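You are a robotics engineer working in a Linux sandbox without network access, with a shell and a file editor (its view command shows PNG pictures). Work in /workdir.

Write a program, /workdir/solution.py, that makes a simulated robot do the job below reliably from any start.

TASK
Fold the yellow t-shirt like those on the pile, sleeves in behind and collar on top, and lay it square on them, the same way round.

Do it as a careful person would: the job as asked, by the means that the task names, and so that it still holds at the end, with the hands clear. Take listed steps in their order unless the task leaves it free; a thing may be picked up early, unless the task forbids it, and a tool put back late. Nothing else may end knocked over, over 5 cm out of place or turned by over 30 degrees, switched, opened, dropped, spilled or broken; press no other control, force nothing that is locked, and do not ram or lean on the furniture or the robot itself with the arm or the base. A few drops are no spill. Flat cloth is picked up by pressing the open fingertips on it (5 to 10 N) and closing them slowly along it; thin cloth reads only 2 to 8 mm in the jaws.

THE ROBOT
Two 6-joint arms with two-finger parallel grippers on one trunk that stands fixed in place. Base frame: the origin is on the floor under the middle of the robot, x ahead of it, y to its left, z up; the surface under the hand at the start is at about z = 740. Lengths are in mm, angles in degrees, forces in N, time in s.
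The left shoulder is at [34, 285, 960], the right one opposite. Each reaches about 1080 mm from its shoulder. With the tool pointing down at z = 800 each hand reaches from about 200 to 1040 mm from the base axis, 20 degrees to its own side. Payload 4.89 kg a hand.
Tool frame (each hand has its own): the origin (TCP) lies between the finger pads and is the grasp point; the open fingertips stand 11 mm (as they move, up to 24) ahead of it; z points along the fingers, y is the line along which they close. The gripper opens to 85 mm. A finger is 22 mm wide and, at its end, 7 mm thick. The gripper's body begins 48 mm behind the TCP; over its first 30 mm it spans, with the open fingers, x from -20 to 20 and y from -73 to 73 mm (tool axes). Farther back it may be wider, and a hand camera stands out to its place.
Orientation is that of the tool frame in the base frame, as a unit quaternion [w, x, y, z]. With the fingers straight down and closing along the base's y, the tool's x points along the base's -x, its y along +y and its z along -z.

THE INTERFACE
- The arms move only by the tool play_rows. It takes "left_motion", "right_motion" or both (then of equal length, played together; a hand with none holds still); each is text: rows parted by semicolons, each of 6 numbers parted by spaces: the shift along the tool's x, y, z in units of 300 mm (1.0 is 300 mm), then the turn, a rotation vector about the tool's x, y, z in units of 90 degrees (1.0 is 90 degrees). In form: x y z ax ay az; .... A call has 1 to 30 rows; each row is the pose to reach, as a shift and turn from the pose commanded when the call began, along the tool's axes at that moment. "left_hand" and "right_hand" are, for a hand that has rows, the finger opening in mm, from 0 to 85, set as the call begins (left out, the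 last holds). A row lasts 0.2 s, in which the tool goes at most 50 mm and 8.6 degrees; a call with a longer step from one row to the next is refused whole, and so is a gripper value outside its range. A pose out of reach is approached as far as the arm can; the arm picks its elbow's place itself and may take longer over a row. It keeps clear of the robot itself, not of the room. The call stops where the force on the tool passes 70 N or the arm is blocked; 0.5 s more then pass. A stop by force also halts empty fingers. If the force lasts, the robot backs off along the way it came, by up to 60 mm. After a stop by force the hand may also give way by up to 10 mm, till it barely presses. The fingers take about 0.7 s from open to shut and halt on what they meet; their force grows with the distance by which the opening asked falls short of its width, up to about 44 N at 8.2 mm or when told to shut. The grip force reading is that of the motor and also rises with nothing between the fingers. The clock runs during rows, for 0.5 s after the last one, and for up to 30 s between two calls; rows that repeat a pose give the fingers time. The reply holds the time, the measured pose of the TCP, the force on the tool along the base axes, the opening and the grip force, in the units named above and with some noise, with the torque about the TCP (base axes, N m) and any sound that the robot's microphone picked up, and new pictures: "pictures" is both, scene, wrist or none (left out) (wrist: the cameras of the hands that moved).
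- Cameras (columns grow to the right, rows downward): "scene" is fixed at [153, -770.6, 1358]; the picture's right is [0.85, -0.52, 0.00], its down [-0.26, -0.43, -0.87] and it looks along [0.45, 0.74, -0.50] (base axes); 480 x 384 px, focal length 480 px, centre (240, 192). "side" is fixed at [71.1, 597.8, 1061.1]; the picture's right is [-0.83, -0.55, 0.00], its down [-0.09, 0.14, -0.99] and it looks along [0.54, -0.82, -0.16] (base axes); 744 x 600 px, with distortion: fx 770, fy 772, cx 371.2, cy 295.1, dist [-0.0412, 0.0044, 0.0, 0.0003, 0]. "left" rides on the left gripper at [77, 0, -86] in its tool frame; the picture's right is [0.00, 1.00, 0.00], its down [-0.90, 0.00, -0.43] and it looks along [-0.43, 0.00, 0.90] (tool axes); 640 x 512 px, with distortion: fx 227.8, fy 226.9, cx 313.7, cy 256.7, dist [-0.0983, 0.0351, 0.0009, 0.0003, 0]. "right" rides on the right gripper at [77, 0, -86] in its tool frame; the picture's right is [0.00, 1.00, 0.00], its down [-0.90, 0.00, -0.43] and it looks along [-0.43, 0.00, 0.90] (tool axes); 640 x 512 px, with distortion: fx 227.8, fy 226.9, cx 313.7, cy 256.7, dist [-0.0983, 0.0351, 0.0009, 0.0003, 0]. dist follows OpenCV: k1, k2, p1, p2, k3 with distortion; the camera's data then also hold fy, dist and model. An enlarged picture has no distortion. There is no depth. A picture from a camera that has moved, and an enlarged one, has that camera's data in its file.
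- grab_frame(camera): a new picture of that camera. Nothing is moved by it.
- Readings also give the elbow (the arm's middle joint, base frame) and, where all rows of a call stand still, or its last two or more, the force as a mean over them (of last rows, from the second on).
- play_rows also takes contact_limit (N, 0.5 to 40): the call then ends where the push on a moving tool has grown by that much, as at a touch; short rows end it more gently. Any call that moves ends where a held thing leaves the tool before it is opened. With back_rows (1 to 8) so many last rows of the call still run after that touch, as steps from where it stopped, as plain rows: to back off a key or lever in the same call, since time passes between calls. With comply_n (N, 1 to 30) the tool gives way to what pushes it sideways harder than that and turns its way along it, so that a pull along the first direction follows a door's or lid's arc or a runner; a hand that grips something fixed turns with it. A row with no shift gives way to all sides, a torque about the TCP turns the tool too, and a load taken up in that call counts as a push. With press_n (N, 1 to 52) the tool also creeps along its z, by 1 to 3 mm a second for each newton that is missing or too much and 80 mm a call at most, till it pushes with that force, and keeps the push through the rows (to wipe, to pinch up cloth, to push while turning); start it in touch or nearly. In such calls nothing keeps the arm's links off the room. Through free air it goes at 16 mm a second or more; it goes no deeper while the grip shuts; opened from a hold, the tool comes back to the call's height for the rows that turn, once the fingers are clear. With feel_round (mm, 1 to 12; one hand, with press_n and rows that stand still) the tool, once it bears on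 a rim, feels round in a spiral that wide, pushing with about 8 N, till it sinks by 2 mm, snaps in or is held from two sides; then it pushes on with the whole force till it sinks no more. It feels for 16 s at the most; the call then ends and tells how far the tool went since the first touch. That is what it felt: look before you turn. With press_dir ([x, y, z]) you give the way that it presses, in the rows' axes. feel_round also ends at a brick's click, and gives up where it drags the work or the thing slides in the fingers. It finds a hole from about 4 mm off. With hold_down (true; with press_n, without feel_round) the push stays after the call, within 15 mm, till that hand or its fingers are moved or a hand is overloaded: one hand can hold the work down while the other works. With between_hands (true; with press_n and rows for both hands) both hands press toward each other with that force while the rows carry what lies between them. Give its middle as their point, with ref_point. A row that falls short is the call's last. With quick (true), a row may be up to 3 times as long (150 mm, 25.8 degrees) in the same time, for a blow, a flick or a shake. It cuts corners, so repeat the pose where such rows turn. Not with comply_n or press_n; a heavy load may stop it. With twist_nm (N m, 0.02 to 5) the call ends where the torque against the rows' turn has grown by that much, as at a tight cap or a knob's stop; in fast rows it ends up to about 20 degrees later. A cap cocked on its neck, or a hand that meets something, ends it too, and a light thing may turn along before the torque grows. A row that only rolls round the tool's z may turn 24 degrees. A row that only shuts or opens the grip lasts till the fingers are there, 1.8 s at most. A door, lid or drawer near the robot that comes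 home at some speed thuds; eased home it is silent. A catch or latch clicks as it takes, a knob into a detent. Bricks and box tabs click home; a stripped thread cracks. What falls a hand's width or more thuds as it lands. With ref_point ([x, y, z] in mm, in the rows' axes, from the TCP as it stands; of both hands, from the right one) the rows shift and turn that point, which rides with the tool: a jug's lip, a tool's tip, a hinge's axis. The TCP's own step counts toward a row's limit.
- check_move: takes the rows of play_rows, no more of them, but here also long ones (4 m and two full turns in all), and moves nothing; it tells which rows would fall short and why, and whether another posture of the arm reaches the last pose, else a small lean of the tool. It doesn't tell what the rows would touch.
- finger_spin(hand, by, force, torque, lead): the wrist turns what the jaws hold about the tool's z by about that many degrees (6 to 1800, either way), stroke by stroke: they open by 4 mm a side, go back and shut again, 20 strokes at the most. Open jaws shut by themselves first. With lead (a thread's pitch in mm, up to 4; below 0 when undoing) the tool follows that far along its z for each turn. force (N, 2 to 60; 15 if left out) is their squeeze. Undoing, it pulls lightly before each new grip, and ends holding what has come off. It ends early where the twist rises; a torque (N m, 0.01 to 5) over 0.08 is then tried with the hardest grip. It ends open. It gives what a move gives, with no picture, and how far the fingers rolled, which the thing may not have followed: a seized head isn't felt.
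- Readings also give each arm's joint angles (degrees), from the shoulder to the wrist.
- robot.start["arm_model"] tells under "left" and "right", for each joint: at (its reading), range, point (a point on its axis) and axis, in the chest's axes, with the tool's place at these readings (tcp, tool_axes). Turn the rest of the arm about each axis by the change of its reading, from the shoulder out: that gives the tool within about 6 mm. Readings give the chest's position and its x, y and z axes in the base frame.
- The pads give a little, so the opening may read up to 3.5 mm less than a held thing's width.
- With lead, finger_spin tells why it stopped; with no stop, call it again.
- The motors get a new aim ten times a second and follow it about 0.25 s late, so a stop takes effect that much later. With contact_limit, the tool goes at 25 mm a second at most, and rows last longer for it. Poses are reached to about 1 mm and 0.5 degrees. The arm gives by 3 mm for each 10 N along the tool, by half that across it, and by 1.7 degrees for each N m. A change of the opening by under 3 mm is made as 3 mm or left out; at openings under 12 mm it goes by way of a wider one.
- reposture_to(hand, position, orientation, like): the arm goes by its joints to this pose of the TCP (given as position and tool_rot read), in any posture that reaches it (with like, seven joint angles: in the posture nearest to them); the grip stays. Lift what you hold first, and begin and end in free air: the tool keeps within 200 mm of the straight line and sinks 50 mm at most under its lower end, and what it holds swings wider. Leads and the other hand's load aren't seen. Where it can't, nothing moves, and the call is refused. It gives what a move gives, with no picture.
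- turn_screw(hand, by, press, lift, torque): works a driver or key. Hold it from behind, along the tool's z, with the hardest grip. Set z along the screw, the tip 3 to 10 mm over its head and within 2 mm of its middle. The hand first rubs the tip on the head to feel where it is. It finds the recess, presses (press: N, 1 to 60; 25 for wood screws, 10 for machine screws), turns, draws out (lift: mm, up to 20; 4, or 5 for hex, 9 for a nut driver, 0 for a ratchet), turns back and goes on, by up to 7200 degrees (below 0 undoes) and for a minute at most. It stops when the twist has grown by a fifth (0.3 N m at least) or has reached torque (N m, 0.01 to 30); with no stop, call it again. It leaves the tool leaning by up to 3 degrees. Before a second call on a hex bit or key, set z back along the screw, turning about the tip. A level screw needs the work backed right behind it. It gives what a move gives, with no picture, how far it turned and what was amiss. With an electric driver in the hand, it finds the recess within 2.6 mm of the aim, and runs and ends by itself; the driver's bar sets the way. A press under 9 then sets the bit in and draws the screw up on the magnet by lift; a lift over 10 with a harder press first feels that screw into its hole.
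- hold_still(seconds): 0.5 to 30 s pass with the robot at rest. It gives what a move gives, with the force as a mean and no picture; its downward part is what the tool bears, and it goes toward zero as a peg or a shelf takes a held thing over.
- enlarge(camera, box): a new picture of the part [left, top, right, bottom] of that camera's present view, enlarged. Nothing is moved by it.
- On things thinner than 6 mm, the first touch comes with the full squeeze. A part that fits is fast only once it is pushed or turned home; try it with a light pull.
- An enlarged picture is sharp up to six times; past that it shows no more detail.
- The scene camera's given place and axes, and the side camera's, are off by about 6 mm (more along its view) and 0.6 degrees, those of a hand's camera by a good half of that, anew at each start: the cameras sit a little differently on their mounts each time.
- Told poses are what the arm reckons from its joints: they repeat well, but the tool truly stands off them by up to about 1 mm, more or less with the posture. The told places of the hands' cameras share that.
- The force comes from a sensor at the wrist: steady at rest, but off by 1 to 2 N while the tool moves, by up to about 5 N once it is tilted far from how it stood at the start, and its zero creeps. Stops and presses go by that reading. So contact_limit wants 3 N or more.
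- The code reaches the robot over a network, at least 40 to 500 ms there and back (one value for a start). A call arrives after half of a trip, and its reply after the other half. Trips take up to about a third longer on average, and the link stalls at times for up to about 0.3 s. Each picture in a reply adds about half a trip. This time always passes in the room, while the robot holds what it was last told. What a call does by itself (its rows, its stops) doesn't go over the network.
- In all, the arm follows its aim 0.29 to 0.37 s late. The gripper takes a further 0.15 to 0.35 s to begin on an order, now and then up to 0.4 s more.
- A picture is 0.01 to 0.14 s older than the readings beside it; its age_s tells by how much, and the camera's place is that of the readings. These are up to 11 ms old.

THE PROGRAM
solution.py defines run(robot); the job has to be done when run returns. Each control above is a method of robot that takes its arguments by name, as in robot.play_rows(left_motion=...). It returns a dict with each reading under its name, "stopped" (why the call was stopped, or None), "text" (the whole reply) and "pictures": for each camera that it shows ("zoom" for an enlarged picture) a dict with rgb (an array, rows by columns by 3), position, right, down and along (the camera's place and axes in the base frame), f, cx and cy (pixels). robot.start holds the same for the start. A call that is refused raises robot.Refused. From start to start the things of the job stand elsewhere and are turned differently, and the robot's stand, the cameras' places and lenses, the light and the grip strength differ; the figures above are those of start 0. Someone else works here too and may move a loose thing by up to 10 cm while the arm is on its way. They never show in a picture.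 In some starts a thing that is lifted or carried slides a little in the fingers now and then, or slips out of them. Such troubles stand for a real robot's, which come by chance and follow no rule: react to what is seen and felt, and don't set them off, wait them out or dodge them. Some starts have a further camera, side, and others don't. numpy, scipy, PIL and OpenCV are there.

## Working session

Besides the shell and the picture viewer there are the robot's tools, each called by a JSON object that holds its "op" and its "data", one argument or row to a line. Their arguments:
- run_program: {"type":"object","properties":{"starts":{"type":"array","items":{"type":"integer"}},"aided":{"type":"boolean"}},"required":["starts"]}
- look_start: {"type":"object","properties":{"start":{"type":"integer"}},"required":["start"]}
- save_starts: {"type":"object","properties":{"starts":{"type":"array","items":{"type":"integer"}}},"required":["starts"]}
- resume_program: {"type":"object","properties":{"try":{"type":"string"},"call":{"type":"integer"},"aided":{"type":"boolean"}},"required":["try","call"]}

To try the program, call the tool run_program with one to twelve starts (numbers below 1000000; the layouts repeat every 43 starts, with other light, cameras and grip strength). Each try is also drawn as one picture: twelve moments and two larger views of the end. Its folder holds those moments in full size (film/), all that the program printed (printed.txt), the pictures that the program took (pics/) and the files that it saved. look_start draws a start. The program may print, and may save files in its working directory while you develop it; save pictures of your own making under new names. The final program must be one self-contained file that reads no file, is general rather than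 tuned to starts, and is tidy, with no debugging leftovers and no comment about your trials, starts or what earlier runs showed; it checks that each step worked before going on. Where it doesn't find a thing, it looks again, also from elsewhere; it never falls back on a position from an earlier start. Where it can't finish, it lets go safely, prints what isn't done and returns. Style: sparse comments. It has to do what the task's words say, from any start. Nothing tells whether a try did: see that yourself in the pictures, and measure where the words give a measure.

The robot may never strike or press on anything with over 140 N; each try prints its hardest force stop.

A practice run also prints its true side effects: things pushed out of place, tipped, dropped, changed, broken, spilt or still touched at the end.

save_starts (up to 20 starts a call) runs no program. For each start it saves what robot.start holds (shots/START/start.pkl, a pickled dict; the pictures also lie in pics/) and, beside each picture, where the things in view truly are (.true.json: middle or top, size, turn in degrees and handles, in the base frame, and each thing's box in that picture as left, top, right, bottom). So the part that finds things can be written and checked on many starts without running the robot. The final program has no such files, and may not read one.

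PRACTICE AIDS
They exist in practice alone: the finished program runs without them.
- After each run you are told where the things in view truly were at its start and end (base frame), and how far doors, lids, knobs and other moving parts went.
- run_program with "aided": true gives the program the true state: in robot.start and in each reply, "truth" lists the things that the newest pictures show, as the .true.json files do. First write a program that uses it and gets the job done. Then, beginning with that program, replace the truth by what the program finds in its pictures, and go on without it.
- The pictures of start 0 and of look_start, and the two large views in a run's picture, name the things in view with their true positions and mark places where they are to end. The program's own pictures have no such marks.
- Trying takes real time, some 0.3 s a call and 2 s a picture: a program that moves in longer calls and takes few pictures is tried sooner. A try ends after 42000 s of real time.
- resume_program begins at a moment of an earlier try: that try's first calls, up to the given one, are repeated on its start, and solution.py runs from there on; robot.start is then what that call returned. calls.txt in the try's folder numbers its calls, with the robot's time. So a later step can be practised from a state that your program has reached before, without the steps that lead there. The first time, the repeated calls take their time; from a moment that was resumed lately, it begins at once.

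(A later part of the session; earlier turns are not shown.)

```bash
cd /workdir && ls && ls runs | tail -20 && cat dev/lib.py dev/common.py dev/base5.py dev/e6.py
```

```text
dev
mont.py
pics
runs
sheet.py
shots
solution.py
start0
summ.py
vis.py
003_start1
004_start1
004_start11
004_start4
005_start1
005_start11
005_start12
005_start4
006_start1
007_start1
007_start11
007_start12
007_start14
007_start18
007_start3
007_start8
007_start9
import numpy as np
import cv2
from scipy.spatial.transform import Rotation as Rot

HANDS = ('left', 'right')
DOWN = np.diag([-1.0, 1.0, -1.0])
UP = np.array([0.0, 0.0, 1.0])


def unit(v):
    v = np.asarray(v, float)
    return v / np.linalg.norm(v)


def turn(axis, deg):
    return Rot.from_rotvec(unit(axis) * np.radians(deg)).as_matrix()


def pointing_down(yaw):
    return turn(UP, yaw) @ DOWN


def heading(v):
    return float(np.degrees(np.arctan2(v[1], v[0])))


def at(xy, z):
    return np.array([xy[0], xy[1], z], float)


class Arms:
    def __init__(self, robot):
        self.robot = robot
        self.last = robot.start

    def pose(self, hand):
        w, x, y, z = self.last[hand + '_tool_rot']
        return np.array(self.last[hand + '_position'], float), Rot.from_quat([x, y, z, w]).as_matrix()

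    def log(self, tag):
        r = self.last
        print(tag, 't=%.1f' % r['clock'], r['stopped'], *['| %s p=%s F=%s open=%s g=%s' % (h[0], r[h + '_position'], r[h + '_contact_force'], r[h + '_opening'], r[h + '_grasp_force']) for h in HANDS])

    def rows(self, hand, poses):
        p0, r0 = self.pose(hand)
        out = []
        for p, r in poses:
            shift = r0.T @ (p - p0) / 300
            spin = Rot.from_matrix(r0.T @ r).as_rotvec() / (np.pi / 2)
            out.append(' '.join('%.5f' % v for v in (*shift, *spin)))
        return '; '.join(out)

    def play(self, tracks, grip=None, **options):
        args = {h + '_motion': self.rows(h, poses) for h, poses in tracks.items()}
        args.update({h + '_hand': float(g) for h, g in (grip or {}).items()})
        self.last = self.robot.play_rows(**args, **options)
        return self.last

    def sample(self, paths, step, spin):
        hands = list(paths)
        knots = {h: [self.pose(h)] + list(paths[h]) for h in hands}
        n = len(knots[hands[0]])
        cost = [0.0]
        for i in range(1, n):
            c = 1e-6
            for h in hands:
                (p, r), (q, s) = knots[h][i - 1], knots[h][i]
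                c = max(c, np.linalg.norm(q - p) / step, np.degrees(Rot.from_matrix(r.T @ s).magnitude()) / spin)
            cost.append(cost[-1] + c)
        count = max(1, int(np.ceil(cost[-1])))
        tracks = {h: [] for h in hands}
        for t in np.linspace(0, cost[-1], count + 1)[1:]:
            i = int(np.clip(np.searchsorted(cost, t), 1, n - 1))
            f = (t - cost[i - 1]) / (cost[i] - cost[i - 1])
            for h in hands:
                (p, r), (q, s) = knots[h][i - 1], knots[h][i]
                tracks[h].append((p + f * (q - p), r @ Rot.from_rotvec(f * Rot.from_matrix(r.T @ s).as_rotvec()).as_matrix()))
        return tracks, count

    def follow(self, paths, step=40.0, spin=7.5, grip=None, pictures=None, **options):
        tracks, count = self.sample(paths, step, spin)
        for k in range(0, count, 30):
            extra = dict(options)
            if pictures and k + 30 >= count:
                extra['pictures'] = pictures
            self.play({h: t[k:k + 30] for h, t in tracks.items()}, grip if k == 0 else None, **extra)
            if self.last['stopped']:
                break
        return self.last

    def stay(self, hands, rows=1, grip=None, **options):
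        args = {h + '_motion': '; '.join(['0 0 0 0 0 0'] * rows) for h in hands}
        args.update({h + '_hand': float(g) for h, g in (grip or {}).items()})
        self.last = self.robot.play_rows(**args, **options)
        return self.last

import time
TABLE = 740.0
TIP = 24.0
def truth(A):
    return {t['name']: t for t in A.last['truth']}
class Frame:
    def __init__(self, o, yaw):
        self.o = np.asarray(o, float); self.yaw = yaw
        self.u = np.array([np.cos(np.radians(yaw)), np.sin(np.radians(yaw))]); self.v = np.array([-self.u[1], self.u[0]])
    def __call__(self, a, b):
        return self.o + np.multiply.outer(a, self.u) + np.multiply.outer(b, self.v)
    def local(self, p):
        d = np.asarray(p)[..., :2] - self.o
        return np.stack([d @ self.u, d @ self.v], -1)
def rigid(model, seen):
    model, seen = np.array(model, float), np.array(seen, float)[:, :2]
    a, b = model - model.mean(0), seen - seen.mean(0)
    yaw = np.degrees(np.arctan2((a[:, 0] * b[:, 1] - a[:, 1] * b[:, 0]).sum(), (a * b).sum()))
    F = Frame([0, 0], yaw)
    return Frame(seen.mean(0) - F(*model.mean(0)), yaw)
def frame_from_truth(A, sides):
    sh = truth(A)['yellow t-shirt']; c = sh['own_corners']
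    m, s = [(434, 0)], [sh['neck']]
    if -1 in sides: m += [(0, -166), (346, -252.5)]; s += [c[0], c[3]]
    if 1 in sides: m += [(0, 166), (346, 252.5)]; s += [c[1], c[2]]
    if not sides: m += [(3, 0)]; s += [(np.array(c[0]) + c[1]) / 2]
    F = rigid(m, s)
    print('frame', F.o.round(), round(F.yaw, 1), 'own', np.round(F.local(np.array(c))).tolist(), [q[2] for q in c], 'corners', np.round(F.local(np.array(sh['corners']))).tolist(), 'top', sh['top_z'])
    return F
def project(cam, P):
    d = np.asarray(P, float) - np.asarray(cam['position'], float)
    z = d @ np.asarray(cam['along'])
    zz = np.maximum(z, 1e-3)
    x = d @ np.asarray(cam['right']) / zz
    y = d @ np.asarray(cam['down']) / zz
    r2 = x*x + y*y
    ok = (z > 1) & (r2 < 4.5)
    if cam.get('dist') is not None:
        k1, k2, p1, p2, k3 = cam['dist']
        g = 1 + r2*(k1 + r2*(k2 + r2*k3))
        x, y = x*g + 2*p1*x*y + p2*(r2 + 2*x*x), y*g + p1*(r2 + 2*y*y) + 2*p2*x*y
    u = np.where(ok, cam['cx'] + cam['f']*x, -1e4)
    v = np.where(ok, cam['cy'] + cam.get('fy', cam['f'])*y, -1e4)
    return u, v
N = [0]
def save(tag, rgb):
    N[0] += 1
    cv2.imwrite('d%02d_%s.jpg' % (N[0], tag), rgb[:, :, ::-1], [1, 92])
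def save_ortho(tag, cam, F, z=746, u0=-60, u1=500, w=350):
    U, V = np.meshgrid(np.arange(u1, u0, -1.), np.arange(w, -w, -1.), indexing='ij')
    a, b = project(cam, np.dstack([F(U, V), np.full_like(U, z)]))
    im = cv2.remap(np.ascontiguousarray(cam['rgb']), a.astype('f4'), b.astype('f4'), cv2.INTER_CUBIC)
    im[u1 % 50::50, ::3] = 255; im[::3, w % 50::50] = 255
    save(tag, im)
def zoom(A, tag, pts, camera='side', cam=None):
    cam = cam or A.robot.start['pictures'][camera]
    a, b = project(cam, np.array(pts, float))
    h, w = cam['rgb'].shape[:2]
    box = [int(max(0, a.min())), int(max(0, b.min())), int(min(w, a.max())), int(min(h, b.max()))]
    try:
        p = A.robot.enlarge(camera=camera, box=box)['pictures']['zoom']; save(tag, p['rgb']); return p
    except Exception as e:
        print('zoom', e, box)
def box_of(F, u0, u1, v0, v1, z1=800, z0=735):
    return [at(F(a, b), z) for a in (u0, u1) for b in (v0, v1) for z in (z0, z1)]
def overview(A, F, hand, tag, z=1100, mid=290):
    other = 'left' if hand == 'right' else 'right'
    so = 1 if other == 'left' else -1
    A.follow({hand: [(at(F(mid, 0), z), turn([0, 1, 0], 5) @ DOWN)], other: [(at(F(230, so * 330), 900), turn(UP, F.yaw) @ turn([1, 0, 0], -so * 45) @ pointing_down(-so * 90))]}, step=48, spin=8.3, pictures='wrist', grip={hand: 85, other: 85})
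    pics = A.last['pictures']
    save_ortho(tag, pics[hand], F)
    zoom(A, tag + '_obl', box_of(F, -20, 470, -110, 110, 780), other, pics[other])
def variant(A, table):
    c = truth(A)['yellow t-shirt']['centre'][:2]
    key = {(496,-127):0,(561,61):1,(594,-41):2,(551,34):3,(546,-40):4,(684,58):5,(674,49):6,(669,-69):7,(576,52):8,(540,-65):9,(533,-178):10,(522,-49):11,(549,24):12,(524,-53):13,(598,34):14,(698,112):15,(566,-70):16,(502,41):17,(621,43):18,(536,-22):19}
    k = key[min(key, key=lambda q: np.hypot(q[0] - c[0], q[1] - c[1]))]
    print('variant', k, table[k])
    return table[k]
def yellow(rgb):
    f = cv2.GaussianBlur(rgb.astype(np.float32), (0, 0), 0.8)
    r, g, b = f[..., 0], f[..., 1], f[..., 2]
    return (r > 1.06 * g) & (g > 1.3 * b) & (r > 35)
def cloud(cam, F, z=746):
    U, V = np.meshgrid(np.arange(-120, 560, 1.), np.arange(-350, 350, 1.), indexing='ij')
    a, b = project(cam, np.dstack([F(U, V), np.full_like(U, z)]))
    m = yellow(cv2.remap(np.ascontiguousarray(cam['rgb']), a.astype('f4'), b.astype('f4'), cv2.INTER_LINEAR))
    n, lab, st, _ = cv2.connectedComponentsWithStats(m.astype(np.uint8))
    m = lab == 1 + np.argmax(st[1:, 4])
    return U[m], V[m]
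def extent(cam, F, z=746):
    U, V = cloud(cam, F, z)
    u0 = np.median([U[V == v].min() for v in np.round(np.linspace(*np.percentile(V, [15, 85]), 15))])
    us = np.round(np.linspace(u0 + 25, U.max() - 45, 12))
    lo, hi = np.array([V[U == u].min() for u in us]), np.array([V[U == u].max() for u in us])
    print('extent u', u0, U.max(), 'lo', lo, 'hi', hi)
    return u0, U.max(), lo, hi
def side_fold(A, F, s, edge=(341, 260), ang=76, sbite=32, gap=34, bite=22, k=0.9, crease=101, stroke=35, spread=4, rise=5, endz=10):
    far, near = ('left', 'right') if s > 0 else ('right', 'left')
    spots = {near: (np.array([28.0, 166.0]), 90, bite), far: (np.array(edge, float), ang, sbite)}
    nn = {h: np.array([np.cos(np.radians(a)), np.sin(np.radians(a))]) for h, (e, a, b) in spots.items()}
    P = {h: e - (b - gap / 2) * nn[h] for h, (e, a, b) in spots.items()}
    R = {h: pointing_down(F.yaw + s * (spots[h][1] - 90)) for h in spots}
    W = {h: F(P[h][0], s * P[h][1]) for h in spots}
    A.follow({h: [(at(W[h], 830), R[h]), (at(W[h], 769), R[h])] for h in spots}, step=48, spin=8.3, grip={h: gap for h in spots}); A.log('above')
    A.stay(HANDS, 4, press_n=7)
    A.stay(HANDS, 3, grip={h: 0 for h in spots}, press_n=7); A.log('shut')
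    shift = gap / 2 - 2
    paths = {h: [] for h in spots}
    for th in np.linspace(0, 180, 13)[1:]:
        for h, (e, a, b) in spots.items():
            m = e - b * nn[h]
            r = m[1] - crease
            uu = P[h][0] + (spread if h == far else 0) * min(1, th / 60)
            vv = crease + shift + r * np.cos(np.radians(th))
            zz = TABLE + 2 + k * r * np.sin(np.radians(th)) + (endz + 4 if h == far and s > 0 else endz) * th / 180
            Rt = pointing_down(F.yaw + s * (a - 90) * np.cos(np.radians(th)))
            paths[h].append((at(F(uu, s * vv), zz) - TIP * Rt[:, 2], Rt))
    A.follow(paths, step=25); A.log('laid')
    A.stay(HANDS, 1, grip={h: 24 for h in spots})
    A.follow({h: [(p[-1][0] + at(-s * 5 * F.v, rise), p[-1][1]), (p[-1][0] + at(-s * stroke * F.v, rise), p[-1][1]), (p[-1][0] + at(-s * (stroke + 10) * F.v, 50), p[-1][1])] for h, p in paths.items()}, step=15)
SIDE = {'left': 1, 'right': -1}
def stretch(hand, tip, R):
    S = np.array([60, 420 * SIDE[hand], 960.])
    W = tip - 266 * R[:, 2] - S
    d = max(np.hypot(*W[:2]), 135)
    az = np.arctan2(W[1], W[0]) + SIDE[hand] * np.arcsin(134 / d)
    out = np.array([np.cos(az), np.sin(az), 0]); a = np.cross(UP, out)
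    e = unit(np.cross(R[:, 2], a))
    Q = W - 100 * e
    return np.hypot(Q @ out, Q[2])
def leaned(hand, tip, R):
    out = at(unit(tip[:2] - [60, 420 * SIDE[hand]]), 0)
    ax = np.cross(out, UP)
    far = stretch(hand, tip, R) > 500
    best = None
    for t in np.arange(0, 58, 1.0):
        Rt = turn(ax, t if far else -t) @ R
        s = stretch(hand, tip, Rt)
        if 175 <= s <= 790 + 0.4 * t:
            break
    return Rt
def pose(hand, tip, R):
    R = leaned(hand, tip, R)
    return tip - TIP * R[:, 2], R
def tip_of(A, h):
    p, R = A.pose(h)
    return p + TIP * R[:, 2]
def pinch_end(A, G, half, gap, bite, tilt, z0, side=None, tag='pinch'):
    # G: origin at the middle of the edge, u pointing into the cloth
    fwd = 1 if G.u[0] > 0 else -1
    side = side or {'left': 4, 'right': 4}
    yaw = G.yaw if fwd > 0 else G.yaw - 180
    R0 = {h: turn(at(fwd * G.u, 0), -SIDE[h] * side[h]) @ pointing_down(yaw - SIDE[h] * 90) for h in HANDS}
    R = {h: turn(at(G.v, 0), -tilt) @ R0[h] for h in HANDS}
    V = {h: fwd * SIDE[h] * half for h in HANDS}
    up = bite - gap / 2
    zz = {h: z0 + 11 * np.sin(np.radians(side[h])) for h in HANDS}
    A.follow({h: [pose(h, at(G(up + 40 * fwd, V[h] * 2), 880), R[h]), pose(h, at(G(up, V[h]), 800), R[h]), pose(h, at(G(up, V[h]), zz[h]), R[h])] for h in HANDS}, step=48, spin=8.3, grip={h: gap for h in HANDS}); A.log('above')
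    A.stay(HANDS, 5, press_n=8); A.log('press')
    A.stay(HANDS, 3, grip={h: 0 for h in HANDS}, press_n=8, pictures='wrist'); A.log('shut')
    save(tag, A.last['pictures']['right']['rgb'])
    return R0, V
def let_go(A, d, hands=HANDS, opening=26, rise=4, stroke=35):
    A.stay(hands, 1, grip={h: opening for h in hands})
    A.follow({h: [(A.pose(h)[0] + at(a * d, z), A.pose(h)[1]) for a, z in ((5, rise), (stroke, rise), (stroke + 10, 50))] for h in hands}, step=15)
def hem_fold(A, F, half=78, gap=32, bite=24, tilt=8, end=420, k=0.9, endz=16, spread=4):
    R, V = pinch_end(A, F, half, gap, bite, tilt, 749, tag='hemshut')
    shift = gap / 2 - 2
    crease = end / 2 + 5
    r = crease - bite
    paths = {h: [pose(h, at(F(crease - shift - r * np.cos(t) - 10 * t / np.pi, V[h] + SIDE[h] * spread * min(1, t)), TABLE + 3 + k * r * np.sin(t) + endz * t / np.pi), turn(at(F.v, 0), 25 * t / np.pi) @ R[h]) for t in np.linspace(0, np.pi, 19)[1:]] for h in HANDS}
    A.follow({h: p[:11] for h, p in paths.items()}, step=30); A.log('half')
    zoom(A, 'half', box_of(F, 100, 460, -120, 120, 950))
    A.follow({h: p[11:] for h, p in paths.items()}, step=30); A.log('laid')
    let_go(A, F.u)
    A.follow({h: [pose(h, at(F(380, SIDE[h] * 160), 870), R[h])] for h in HANDS}, step=48)
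def crease_sides(A, F, force=4, inset=88):
    for s in (1, -1):
        far, near = ('left', 'right') if s > 0 else ('right', 'left')
        R = {h: pointing_down(F.yaw - SIDE[h] * 90) for h in HANDS}
        A.follow({h: [pose(h, at(F(220, SIDE[h] * 170), 850), R[h])] for h in HANDS}, step=48, spin=8.3, grip={h: 30 for h in HANDS})
        break
    # pats along both folds at once
    for u in (22, 90, 160, 300, 400):
        A.follow({h: [pose(h, at(F(u, SIDE[h] * inset), z), R[h]) for z in (775, 747)] for h in HANDS}, step=40)
        A.stay(HANDS, 3, press_n=force); A.log('pat')
        A.follow({h: [pose(h, at(F(u, SIDE[h] * inset), 775), R[h])] for h in HANDS}, step=40)
    A.follow({h: [pose(h, at(F(330, SIDE[h] * 170), 850), R[h])] for h in HANDS}, step=48)
def pat_fold(A, G, z, force=10, hands=HANDS):
    R = {h: pointing_down(G.yaw) for h in HANDS}
    A.follow({h: [pose(h, at(G(14, SIDE[h] * 170), 860), R[h])] for h in HANDS}, step=48, spin=8.3, grip={h: 22 for h in HANDS})
    for v in (76,):
        A.follow({h: [pose(h, at(G(12, SIDE[h] * v), zz), R[h]) for zz in (z + 60, z + 12)] for h in HANDS}, step=40)
        A.stay(HANDS, 4, press_n=force); A.log('patfold')
        A.follow({h: [pose(h, at(G(12, SIDE[h] * v), z + 60), R[h]), pose(h, at(G(14, SIDE[h] * 170), 860), R[h])] for h in HANDS}, step=40)
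def spin_pack(A, C, force=5):
    h = 'right'
    A.follow({'left': [(at(C(0, 330), 900), DOWN)], h: [(at(C.o, 840), pointing_down(C.yaw + 90))]}, step=48, spin=8.3, grip={h: 85})
    A.follow({h: [(at(C.o, 765), pointing_down(C.yaw + 90))]}, step=25); A.log('down')
    A.stay([h], 4, press_n=force); A.log('press')
    p = A.pose(h)[0]
    A.follow({h: [(p, pointing_down(C.yaw + 90 - a)) for a in (45, 90)]}, spin=8.3, press_n=force); A.log('spun')
    p = A.pose(h)[0]
    A.follow({h: [(p, pointing_down(C.yaw + 90 - a)) for a in (135, 180)]}, spin=8.3, press_n=force); A.log('spun')
    A.follow({h: [(p + [0, 0, 80], pointing_down(C.yaw - 90))]})
def show(A, tag, F):
    sh = truth(A)['yellow t-shirt']
    print(tag, 'corners', np.round(F.local(np.array(sh['corners']))).tolist(), 'own', np.round(F.local(np.array(sh['own_corners']))).tolist(), [c[2] for c in sh['own_corners']], 'neck', np.round(F.local(np.array(sh['neck']))), sh['neck'][2], 'top', sh['top_z'], sh['lies_open'])
def pack_frame(A, F):
    sh = truth(A)['yellow t-shirt']
    c = np.array(sh['corners'])[:, :2]; neck = np.array(sh['neck'][:2])
    c = c[np.argsort(np.linalg.norm(c - neck, axis=1))]
    fold = (c[2] + c[3]) / 2; top = (c[0] + c[1]) / 2
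    G = Frame(fold, heading(top - fold))
    return Frame(G(-2, 0), G.yaw), G.local(neck)[0] + 2
def finish(A, pile):
    h = 'right'
    A.follow({h: [(at(pile.o + [60, -40], 900), A.pose(h)[1]), (at(pile.o + [60, 0], 980), turn([0, 1, 0], 10) @ DOWN)], 'left': [(at(pile.o + [0, 300], 900), A.pose('left')[1]), (at(pile.o + [0, 400], 860), turn([1, 0, 0], -50) @ pointing_down(-90))]}, step=48, spin=8.3, grip={h: 85, 'left': 85}, pictures='wrist')
    save_ortho('end', A.last['pictures'][h], pile, 795, -200, 200, 250)
    zoom(A, 'end_obl', box_of(pile, -140, 140, -110, 110, 830), 'left', A.last['pictures']['left'])
    show(A, 'END', pile)
def carry_two(A, G, L, pile, where):
    top = 782
    if where == 'open':
        E = Frame(G(L - 2, 0), G.yaw + 180); bite = 30
        R, V = pinch_end(A, E, 76, 42, bite, 13, 752, {'left': 15, 'right': 4}, 'shut')
        D = Frame(pile(97, 0), pile.yaw + 180)
    else:
        E = G; bite = 30
        R, V = pinch_end(A, E, 68, 48, bite, 15, 756, {'left': 15, 'right': 4}, 'shut')
        D = Frame(pile(-114, 0), pile.yaw)
    V = {h: V[h] + np.sign(V[h]) * 3 for h in HANDS}
    paths = {h: [pose(h, at(E(10 + 0.7 * L * (1 - np.cos(t)), V[h]), TABLE + 8 + (L - 20) * np.sin(t)), R[h]) for t in np.linspace(0, np.pi / 2, 10)[1:]] + [pose(h, at(E(10 + 0.7 * L, V[h]), top + L + 15), R[h])] for h in HANDS}
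    A.follow(paths, step=25); A.log('hang')
    zoom(A, 'hang', box_of(E, 40, 280, -130, 130, 1080))
    dy = (D.yaw + 180 - E.yaw + 180) % 360 - 180
    over = 5 if where == 'open' else 30
    a, b = E(10 + 0.7 * L, 0), D(L + over, 0)
    def both(c, dyaw, z, lean=0):
        Q = Frame(c, E.yaw + dyaw)
        return {h: pose(h, at(Q(0, V[h]), z), turn(at(Q.v, 0), lean) @ turn(UP, dyaw) @ R[h]) for h in HANDS}
    way = [both(a + f * (b - a), f * dy, top + L + 15) for f in np.linspace(0, 1, 13)[1:]]
    A.follow({h: [w[h] for w in way] for h in HANDS}, step=30); A.log('over')
    print('want', {h: way[-1][h][0].round() for h in HANDS}, 'tilt', np.degrees(np.arccos(-way[-1]['left'][1][2, 2])))
    e, endz = 22, 16
    way = [both(D(L + over + f * (e - L - over), 0), dy, top + endz + (L - e - (5 if where == 'open' else 5) - endz) * (1 - f ** 1.4) ** 0.85) for f in np.linspace(0, 1, 13)]
    A.follow({h: [w[h] for w in way] for h in HANDS}, step=22, pictures='wrist'); A.log('laid')
    print('want', {h: way[-1][h][0].round() for h in HANDS}, 'tilt', np.degrees(np.arccos(-way[-1]['left'][1][2, 2])))
    save('laid', A.last['pictures']['right']['rgb'])
    let_go(A, -D.u, stroke=25)
def carry_one(A, G, L, pile, tilt=60, gap=56, depth=45, endz=22):
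    h = 'right'
    L += 17
    Rv = pointing_down(G.yaw + 90)
    R = turn(at(G.v, 0), -tilt) @ Rv
    t = np.radians(tilt)
    c = at(np.cos(t) * G.u, np.sin(t))
    Rl = turn(at(G.u, 0), -5) @ pointing_down(G.yaw - 90)
    A.follow({'left': [(at(G(170, 200), 880), Rl)], h: [(at(G(-30, 0), 860), R)]}, step=48, spin=8.3, grip={h: gap, 'left': 20})
    low = lambda a: at(G(a, 0), TABLE + 1.0 + 7 * np.sin(t))
    tcp = lambda a, g: low(a) + g / 2 * c - 23.5 * R[:, 2]
    A.follow({h: [(tcp(-15, gap) + [0, 0, 20], R), (tcp(-15, gap), R)], 'left': [pose('left', at(G(165, 0), 810), Rl), pose('left', at(G(165, 0), 752), Rl)]}, step=35); A.log('above')
    A.stay(['left'], 3, press_n=3)
    A.follow({h: [(tcp(depth, gap), R)]}, step=10, pictures='wrist'); A.log('in')
    g0 = gap
    for g in (gap * 0.65, 18):
        A.play({h: [(tcp(depth, g0), R)] * 2 + [(tcp(depth, g), R)]}, grip={h: g}); A.log('close'); g0 = g
    A.stay([h], 1, grip={h: 0}, pictures='wrist'); A.log('shut')
    save('shut', A.last['pictures'][h]['rgb'])
    A.follow({'left': [pose('left', at(G(165, 0), 820), Rl), pose('left', at(G(165, 330), 880), Rl)]}, step=48)
    a0 = G.local(tip_of(A, h))[0]
    path = []
    for th in np.linspace(0, np.pi / 2, 10)[1:]:
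        Rt = turn(at(G.v, 0), -tilt * (1 - th / (np.pi / 2))) @ Rv
        path.append((at(G(a0 + 0.6 * L * (1 - np.cos(th)), 0), TABLE + 12 + (L - 30) * np.sin(th)) - TIP * Rt[:, 2], Rt))
    path.append((path[-1][0] + [0, 0, 55], Rv))
    A.follow({h: path}, step=25); A.log('hang')
    zoom(A, 'hang', box_of(G, 0, 280, -130, 130, 1080))
    Pf = Frame(pile(-115, 0), pile.yaw)
    p0 = path[-1][0]; p1 = at(Pf(259, 0), p0[2])
    y0, y1 = G.yaw + 90, pile.yaw - 90
    A.follow({h: [(p0 + f * (p1 - p0), pointing_down(y0 + f * (y1 - y0))) for f in np.linspace(0, 1, 9)[1:]]}, step=30, spin=8); A.log('over')
    b = depth - 12
    path = [pose(h, at(Pf(259 + f * (b - 259), 0), 782 + endz + (L - b - 20 - endz) * (1 - f) ** 0.85), turn(at(Pf.v, 0), -50 * f) @ pointing_down(y1)) for f in np.linspace(0, 1, 11)]
    A.follow({h: path}, step=20, pictures='wrist'); A.log('laid')
    save('laid', A.last['pictures'][h]['rgb'])
    let_go(A, -Pf.u, [h], 40, 10, 50)
def run(robot):
    t0 = time.time()
    A = Arms(robot)
    pl = truth(A)['folded blue t-shirt']; pile = Frame(pl['centre'][:2], pl['yaw'] + 90)
    how, crease, opt = variant(A, {1: ('one', 0, {}), 3: ('one', 1, {}), 14: ('one', 1, dict(depth=60)), 18: ('one', 0, dict(depth=60)),
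         8: ('open', 0, {}), 9: ('open', 1, {}), 11: ('open', 0, {}), 16: ('open', 1, {}),
         12: ('fold', 0, {}), 13: ('fold', 1, {}), 2: ('fold', 0, {}), 19: ('fold', 1, {})})
    F = frame_from_truth(A, (1, -1))
    side_fold(A, F, -1)
    F = Frame(F(0, -16), F.yaw)
    A.follow({'left': [(at(F(100, 170), 880), DOWN)], 'right': [(at(F(250, -130), 880), DOWN)]}, step=48, pictures='wrist')
    F = frame_from_truth(A, (1,))
    A.follow({'left': [(at(F(300, 240), 860), DOWN)], 'right': [(at(F(60, -60), 860), DOWN)]}, step=48)
    side_fold(A, F, 1)
    if crease:
        A.follow({'left': [(at(F(300, 170), 880), DOWN)], 'right': [(at(F(100, -130), 880), DOWN)]}, step=48, pictures='wrist')
        crease_sides(A, frame_from_truth(A, ()), 8)
    overview(A, F, 'right', 'two'); print('real', time.time() - t0)
    F = frame_from_truth(A, ())
    hem_fold(A, F)
    if crease:
        A.stay(HANDS, 1, pictures='wrist'); show(A, 'PACK0', F)
        pat_fold(A, pack_frame(A, F)[0], TABLE)
    overview(A, F, 'right', 'three', 1000, 340); print('real', time.time() - t0)
    show(A, 'PACK', F)
    G, L = pack_frame(A, F)
    if how == 'one':
        carry_one(A, G, L, pile, **opt)
    else:
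        spin_pack(A, Frame(G(L / 2, 0), G.yaw))
        overview(A, F, 'right', 'spun', 1000, 340)
        show(A, 'SPUN', F)
        G, L = pack_frame(A, F)
        print('yaw', G.yaw - F.yaw, L)
        carry_two(A, G, L, pile, how)
    finish(A, pile); print('real', time.time() - t0)
    print(' ' * 3000)
```

{"op": "run_program", "data": {
  "starts": [1,3,14,18,8,9,11,16,12,13,2,19],
  "aided": true
}}

```text
start 1: the program ran to its end; ended at 97 s after 43 calls; force stops 0; side effects: none; picture: runs/008_start1/film.png
truly, at the start (base frame, mm): yellow t-shirt middle [561.0, 61.0, 742.0], its own corners (two of the hem, then the upper outer ends) [[353.0, -134.0, 742.0], [309.0, 196.0, 742.0], [642.0, 326.0, 743.0], [707.0, -174.0, 743.0]], the middle of its top edge [762.0, 88.0, 742.0], 100% lying open; folded blue t-shirt middle [548.0, -412.0, 771.0], turned -105.0 degrees; folded grey t-shirt middle [557.0, -413.0, 750.0], turned -108.0 degrees
truly, at the end (base frame, mm): yellow t-shirt middle [529.0, -413.0, 799.0], its own corners (two of the hem, then the upper outer ends) [[635.0, -385.0, 783.0], [608.0, -485.0, 796.0], [559.0, -386.0, 788.0], [543.0, -452.0, 795.0]], the middle of its top edge [625.0, -453.0, 791.0], 26% lying open; folded blue t-shirt middle [548.0, -412.0, 771.0], turned -105.0 degrees; folded grey t-shirt middle [557.0, -413.0, 750.0], turned -108.0 degrees

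start 3: the program ran to its end; ended at 161 s after 66 calls; force stops 0; side effects: none; picture: runs/008_start3/film.png
truly, at the start (base frame, mm): yellow t-shirt middle [551.0, 34.0, 742.0], its own corners (two of the hem, then the upper outer ends) [[347.0, -166.0, 742.0], [297.0, 163.0, 742.0], [626.0, 300.0, 743.0], [702.0, -199.0, 743.0]], the middle of its top edge [751.0, 64.0, 742.0], 100% lying open; folded blue t-shirt middle [597.0, -353.0, 771.0], turned -118.0 degrees; folded grey t-shirt middle [605.0, -351.0, 750.0], turned -121.0 degrees
truly, at the end (base frame, mm): yellow t-shirt middle [581.0, -352.0, 800.0], its own corners (two of the hem, then the upper outer ends) [[664.0, -363.0, 796.0], [654.0, -413.0, 794.0], [614.0, -349.0, 803.0], [588.0, -400.0, 803.0]], the middle of its top edge [671.0, -422.0, 814.0], 25% lying open; folded blue t-shirt middle [597.0, -353.0, 771.0], turned -118.0 degrees; folded grey t-shirt middle [605.0, -351.0, 750.0], turned -121.0 degrees

start 14: the program ran to its end; ended at 155 s after 66 calls; force stops 0; side effects: none; picture: runs/008_start14/film.png
truly, at the start (base frame, mm): yellow t-shirt middle [598.0, 34.0, 742.0], its own corners (two of the hem, then the upper outer ends) [[352.0, -111.0, 742.0], [383.0, 221.0, 742.0], [727.0, 274.0, 741.0], [690.0, -226.0, 743.0]], the middle of its top edge [799.0, 17.0, 742.0], 100% lying open; folded blue t-shirt middle [604.0, -394.0, 771.0], turned -92.0 degrees; folded grey t-shirt middle [614.0, -391.0, 750.0], turned -94.0 degrees
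truly, at the end (base frame, mm): yellow t-shirt middle [579.0, -392.0, 795.0], its own corners (two of the hem, then the upper outer ends) [[683.0, -353.0, 790.0], [680.0, -445.0, 796.0], [602.0, -353.0, 790.0], [605.0, -434.0, 794.0]], the middle of its top edge [693.0, -395.0, 784.0], 28% lying open; folded blue t-shirt middle [604.0, -394.0, 771.0], turned -92.0 degrees; folded grey t-shirt middle [614.0, -391.0, 750.0], turned -94.0 degrees

start 18: the program ran to its end; ended at 105 s after 43 calls; force stops 0; side effects: none; picture: runs/008_start18/film.png
truly, at the start (base frame, mm): yellow t-shirt middle [621.0, 43.0, 742.0], its own corners (two of the hem, then the upper outer ends) [[430.0, -170.0, 742.0], [359.0, 156.0, 742.0], [679.0, 313.0, 743.0], [787.0, -179.0, 743.0]], the middle of its top edge [819.0, 86.0, 742.0], 100% lying open; folded blue t-shirt middle [568.0, -432.0, 771.0], turned -64.0 degrees; folded grey t-shirt middle [575.0, -423.0, 750.0], turned -67.0 degrees
truly, at the end (base frame, mm): yellow t-shirt middle [556.0, -440.0, 797.0], its own corners (two of the hem, then the upper outer ends) [[635.0, -349.0, 800.0], [659.0, -425.0, 790.0], [565.0, -401.0, 795.0], [593.0, -464.0, 795.0]], the middle of its top edge [659.0, -398.0, 796.0], 26% lying open; folded blue t-shirt middle [568.0, -432.0, 771.0], turned -64.0 degrees; folded grey t-shirt middle [575.0, -423.0, 750.0], turned -67.0 degrees

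start 8: the program ran to its end; ended at 123 s after 46 calls; force stops 0; side effects: none; picture: runs/008_start8/film.png
truly, at the start (base frame, mm): yellow t-shirt middle [576.0, 52.0, 742.0], its own corners (two of the hem, then the upper outer ends) [[361.0, -136.0, 742.0], [329.0, 195.0, 742.0], [666.0, 314.0, 743.0], [714.0, -189.0, 743.0]], the middle of its top edge [778.0, 71.0, 742.0], 100% lying open; folded blue t-shirt middle [493.0, -484.0, 771.0], turned -75.0 degrees; folded grey t-shirt middle [502.0, -477.0, 750.0], turned -77.0 degrees
truly, at the end (base frame, mm): yellow t-shirt middle [464.0, -434.0, 785.0], its own corners (two of the hem, then the upper outer ends) [[569.0, -403.0, 801.0], [596.0, -512.0, 799.0], [469.0, -371.0, 769.0], [399.0, -398.0, 767.0]], the middle of its top edge [410.0, -314.0, 742.0], 37% lying open; folded blue t-shirt middle [493.0, -484.0, 771.0], turned -75.0 degrees; folded grey t-shirt middle [502.0, -477.0, 750.0], turned -77.0 degrees

start 9: the program ran to its end; ended at 140 s after 69 calls; force stops 0; side effects: none; picture: runs/008_start9/film.png
truly, at the start (base frame, mm): yellow t-shirt middle [540.0, -65.0, 742.0], its own corners (two of the hem, then the upper outer ends) [[284.0, -193.0, 742.0], [337.0, 136.0, 742.0], [693.0, 166.0, 743.0], [615.0, -330.0, 741.0]], the middle of its top edge [739.0, -98.0, 742.0], 100% lying open; folded blue t-shirt middle [473.0, -469.0, 771.0], turned -117.0 degrees; folded grey t-shirt middle [481.0, -465.0, 750.0], turned -120.0 degrees
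truly, at the end (base frame, mm): yellow t-shirt middle [449.0, -480.0, 800.0], its own corners (two of the hem, then the upper outer ends) [[603.0, -472.0, 795.0], [550.0, -553.0, 797.0], [470.0, -435.0, 797.0], [454.0, -510.0, 803.0]], the middle of its top edge [424.0, -558.0, 809.0], 30% lying open; folded blue t-shirt middle [473.0, -469.0, 771.0], turned -117.0 degrees; folded grey t-shirt middle [481.0, -465.0, 750.0], turned -120.0 degrees

start 11: the program ran to its end; ended at 110 s after 46 calls; force stops 0; side effects: none; picture: runs/008_start11/film.png
truly, at the start (base frame, mm): yellow t-shirt middle [522.0, -49.0, 742.0], its own corners (two of the hem, then the upper outer ends) [[261.0, -165.0, 742.0], [328.0, 161.0, 742.0], [685.0, 175.0, 743.0], [580.0, -318.0, 741.0]], the middle of its top edge [720.0, -90.0, 742.0], 100% lying open; folded blue t-shirt middle [524.0, -505.0, 771.0], turned -108.0 degrees; folded grey t-shirt middle [534.0, -505.0, 750.0], turned -110.0 degrees
truly, at the end (base frame, mm): yellow t-shirt middle [501.0, -476.0, 798.0], its own corners (two of the hem, then the upper outer ends) [[635.0, -494.0, 800.0], [590.0, -586.0, 796.0], [528.0, -490.0, 804.0], [461.0, -446.0, 822.0]], the middle of its top edge [544.0, -398.0, 812.0], 32% lying open; folded blue t-shirt middle [524.0, -505.0, 771.0], turned -108.0 degrees; folded grey t-shirt middle [534.0, -505.0, 750.0], turned -110.0 degrees

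start 16: the program ran to its end; ended at 147 s after 69 calls; force stops 0; side effects: child tee is still touched; picture: runs/008_start16/film.png
truly, at the start (base frame, mm): yellow t-shirt middle [566.0, -70.0, 742.0], its own corners (two of the hem, then the upper outer ends) [[324.0, -221.0, 742.0], [345.0, 111.0, 742.0], [696.0, 175.0, 743.0], [664.0, -329.0, 743.0]], the middle of its top edge [768.0, -82.0, 742.0], 100% lying open; folded blue t-shirt middle [365.0, -429.0, 771.0], turned -89.0 degrees; folded grey t-shirt middle [378.0, -420.0, 750.0], turned -92.0 degrees
truly, at the end (base frame, mm): yellow t-shirt middle [246.0, -512.0, 776.0], its own corners (two of the hem, then the upper outer ends) [[292.0, -374.0, 784.0], [211.0, -495.0, 814.0], [201.0, -470.0, 767.0], [236.0, -528.0, 791.0]], the middle of its top edge [202.0, -597.0, 753.0], 20% lying open; folded blue t-shirt middle [365.0, -429.0, 771.0], turned -89.0 degrees; folded grey t-shirt middle [378.0, -420.0, 750.0], turned -92.0 degrees

start 12: the program ran to its end; ended at 107 s after 46 calls; force stops 0; side effects: none; picture: runs/008_start12/film.png
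truly, at the start (base frame, mm): yellow t-shirt middle [549.0, 24.0, 742.0], its own corners (two of the hem, then the upper outer ends) [[329.0, -158.0, 742.0], [306.0, 174.0, 742.0], [646.0, 284.0, 743.0], [681.0, -219.0, 743.0]], the middle of its top edge [751.0, 39.0, 742.0], 100% lying open; folded blue t-shirt middle [436.0, -453.0, 771.0], turned -110.0 degrees; folded grey t-shirt middle [445.0, -449.0, 750.0], turned -113.0 degrees
truly, at the end (base frame, mm): yellow t-shirt middle [422.0, -446.0, 793.0], its own corners (two of the hem, then the upper outer ends) [[545.0, -393.0, 787.0], [485.0, -545.0, 791.0], [466.0, -433.0, 787.0], [461.0, -489.0, 797.0]], the middle of its top edge [526.0, -494.0, 783.0], 31% lying open; folded blue t-shirt middle [436.0, -453.0, 771.0], turned -110.0 degrees; folded grey t-shirt middle [445.0, -449.0, 750.0], turned -113.0 degrees

start 13: the program ran to its end; ended at 131 s after 69 calls; force stops 0; side effects: none; picture: runs/008_start13/film.png
truly, at the start (base frame, mm): yellow t-shirt middle [524.0, -53.0, 742.0], its own corners (two of the hem, then the upper outer ends) [[271.0, -184.0, 742.0], [319.0, 145.0, 742.0], [674.0, 180.0, 743.0], [601.0, -319.0, 743.0]], the middle of its top edge [724.0, -83.0, 742.0], 100% lying open; folded blue t-shirt middle [455.0, -407.0, 771.0], turned -75.0 degrees; folded grey t-shirt middle [465.0, -399.0, 750.0], turned -78.0 degrees
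truly, at the end (base frame, mm): yellow t-shirt middle [441.0, -406.0, 793.0], its own corners (two of the hem, then the upper outer ends) [[504.0, -309.0, 786.0], [544.0, -445.0, 786.0], [469.0, -369.0, 792.0], [499.0, -419.0, 795.0]], the middle of its top edge [559.0, -378.0, 783.0], 31% lying open; folded blue t-shirt middle [455.0, -407.0, 771.0], turned -75.0 degrees; folded grey t-shirt middle [465.0, -399.0, 750.0], turned -78.0 degrees

start 2: the program ran to its end; ended at 95 s after 46 calls; force stops 0; side effects: none; picture: runs/008_start2/film.png
truly, at the start (base frame, mm): yellow t-shirt middle [594.0, -41.0, 742.0], its own corners (two of the hem, then the upper outer ends) [[328.0, -143.0, 742.0], [413.0, 179.0, 742.0], [769.0, 174.0, 742.0], [641.0, -314.0, 743.0]], the middle of its top edge [790.0, -93.0, 742.0], 100% lying open; folded blue t-shirt middle [437.0, -464.0, 771.0], turned -85.0 degrees; folded grey t-shirt middle [449.0, -454.0, 750.0], turned -88.0 degrees
truly, at the end (base frame, mm): yellow t-shirt middle [414.0, -469.0, 793.0], its own corners (two of the hem, then the upper outer ends) [[503.0, -382.0, 785.0], [511.0, -514.0, 788.0], [442.0, -431.0, 786.0], [464.0, -500.0, 793.0]], the middle of its top edge [532.0, -472.0, 783.0], 30% lying open; folded blue t-shirt middle [437.0, -464.0, 771.0], turned -85.0 degrees; folded grey t-shirt middle [449.0, -454.0, 750.0], turned -88.0 degrees

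start 19: the program ran to its end; ended at 146 s after 69 calls; force stops 0; side effects: none; picture: runs/008_start19/film.png
truly, at the start (base frame, mm): yellow t-shirt middle [536.0, -22.0, 742.0], its own corners (two of the hem, then the upper outer ends) [[282.0, -151.0, 742.0], [333.0, 178.0, 742.0], [688.0, 210.0, 743.0], [611.0, -289.0, 743.0]], the middle of its top edge [736.0, -53.0, 742.0], 100% lying open; folded blue t-shirt middle [462.0, -532.0, 771.0], turned -99.0 degrees; folded grey t-shirt middle [472.0, -536.0, 750.0], turned -102.0 degrees
truly, at the end (base frame, mm): yellow t-shirt middle [445.0, -527.0, 793.0], its own corners (two of the hem, then the upper outer ends) [[554.0, -477.0, 787.0], [523.0, -600.0, 788.0], [493.0, -502.0, 787.0], [479.0, -568.0, 792.0]], the middle of its top edge [561.0, -548.0, 783.0], 30% lying open; folded blue t-shirt middle [462.0, -532.0, 771.0], turned -99.0 degrees; folded grey t-shirt middle [472.0, -536.0, 750.0], turned -102.0 degrees
```

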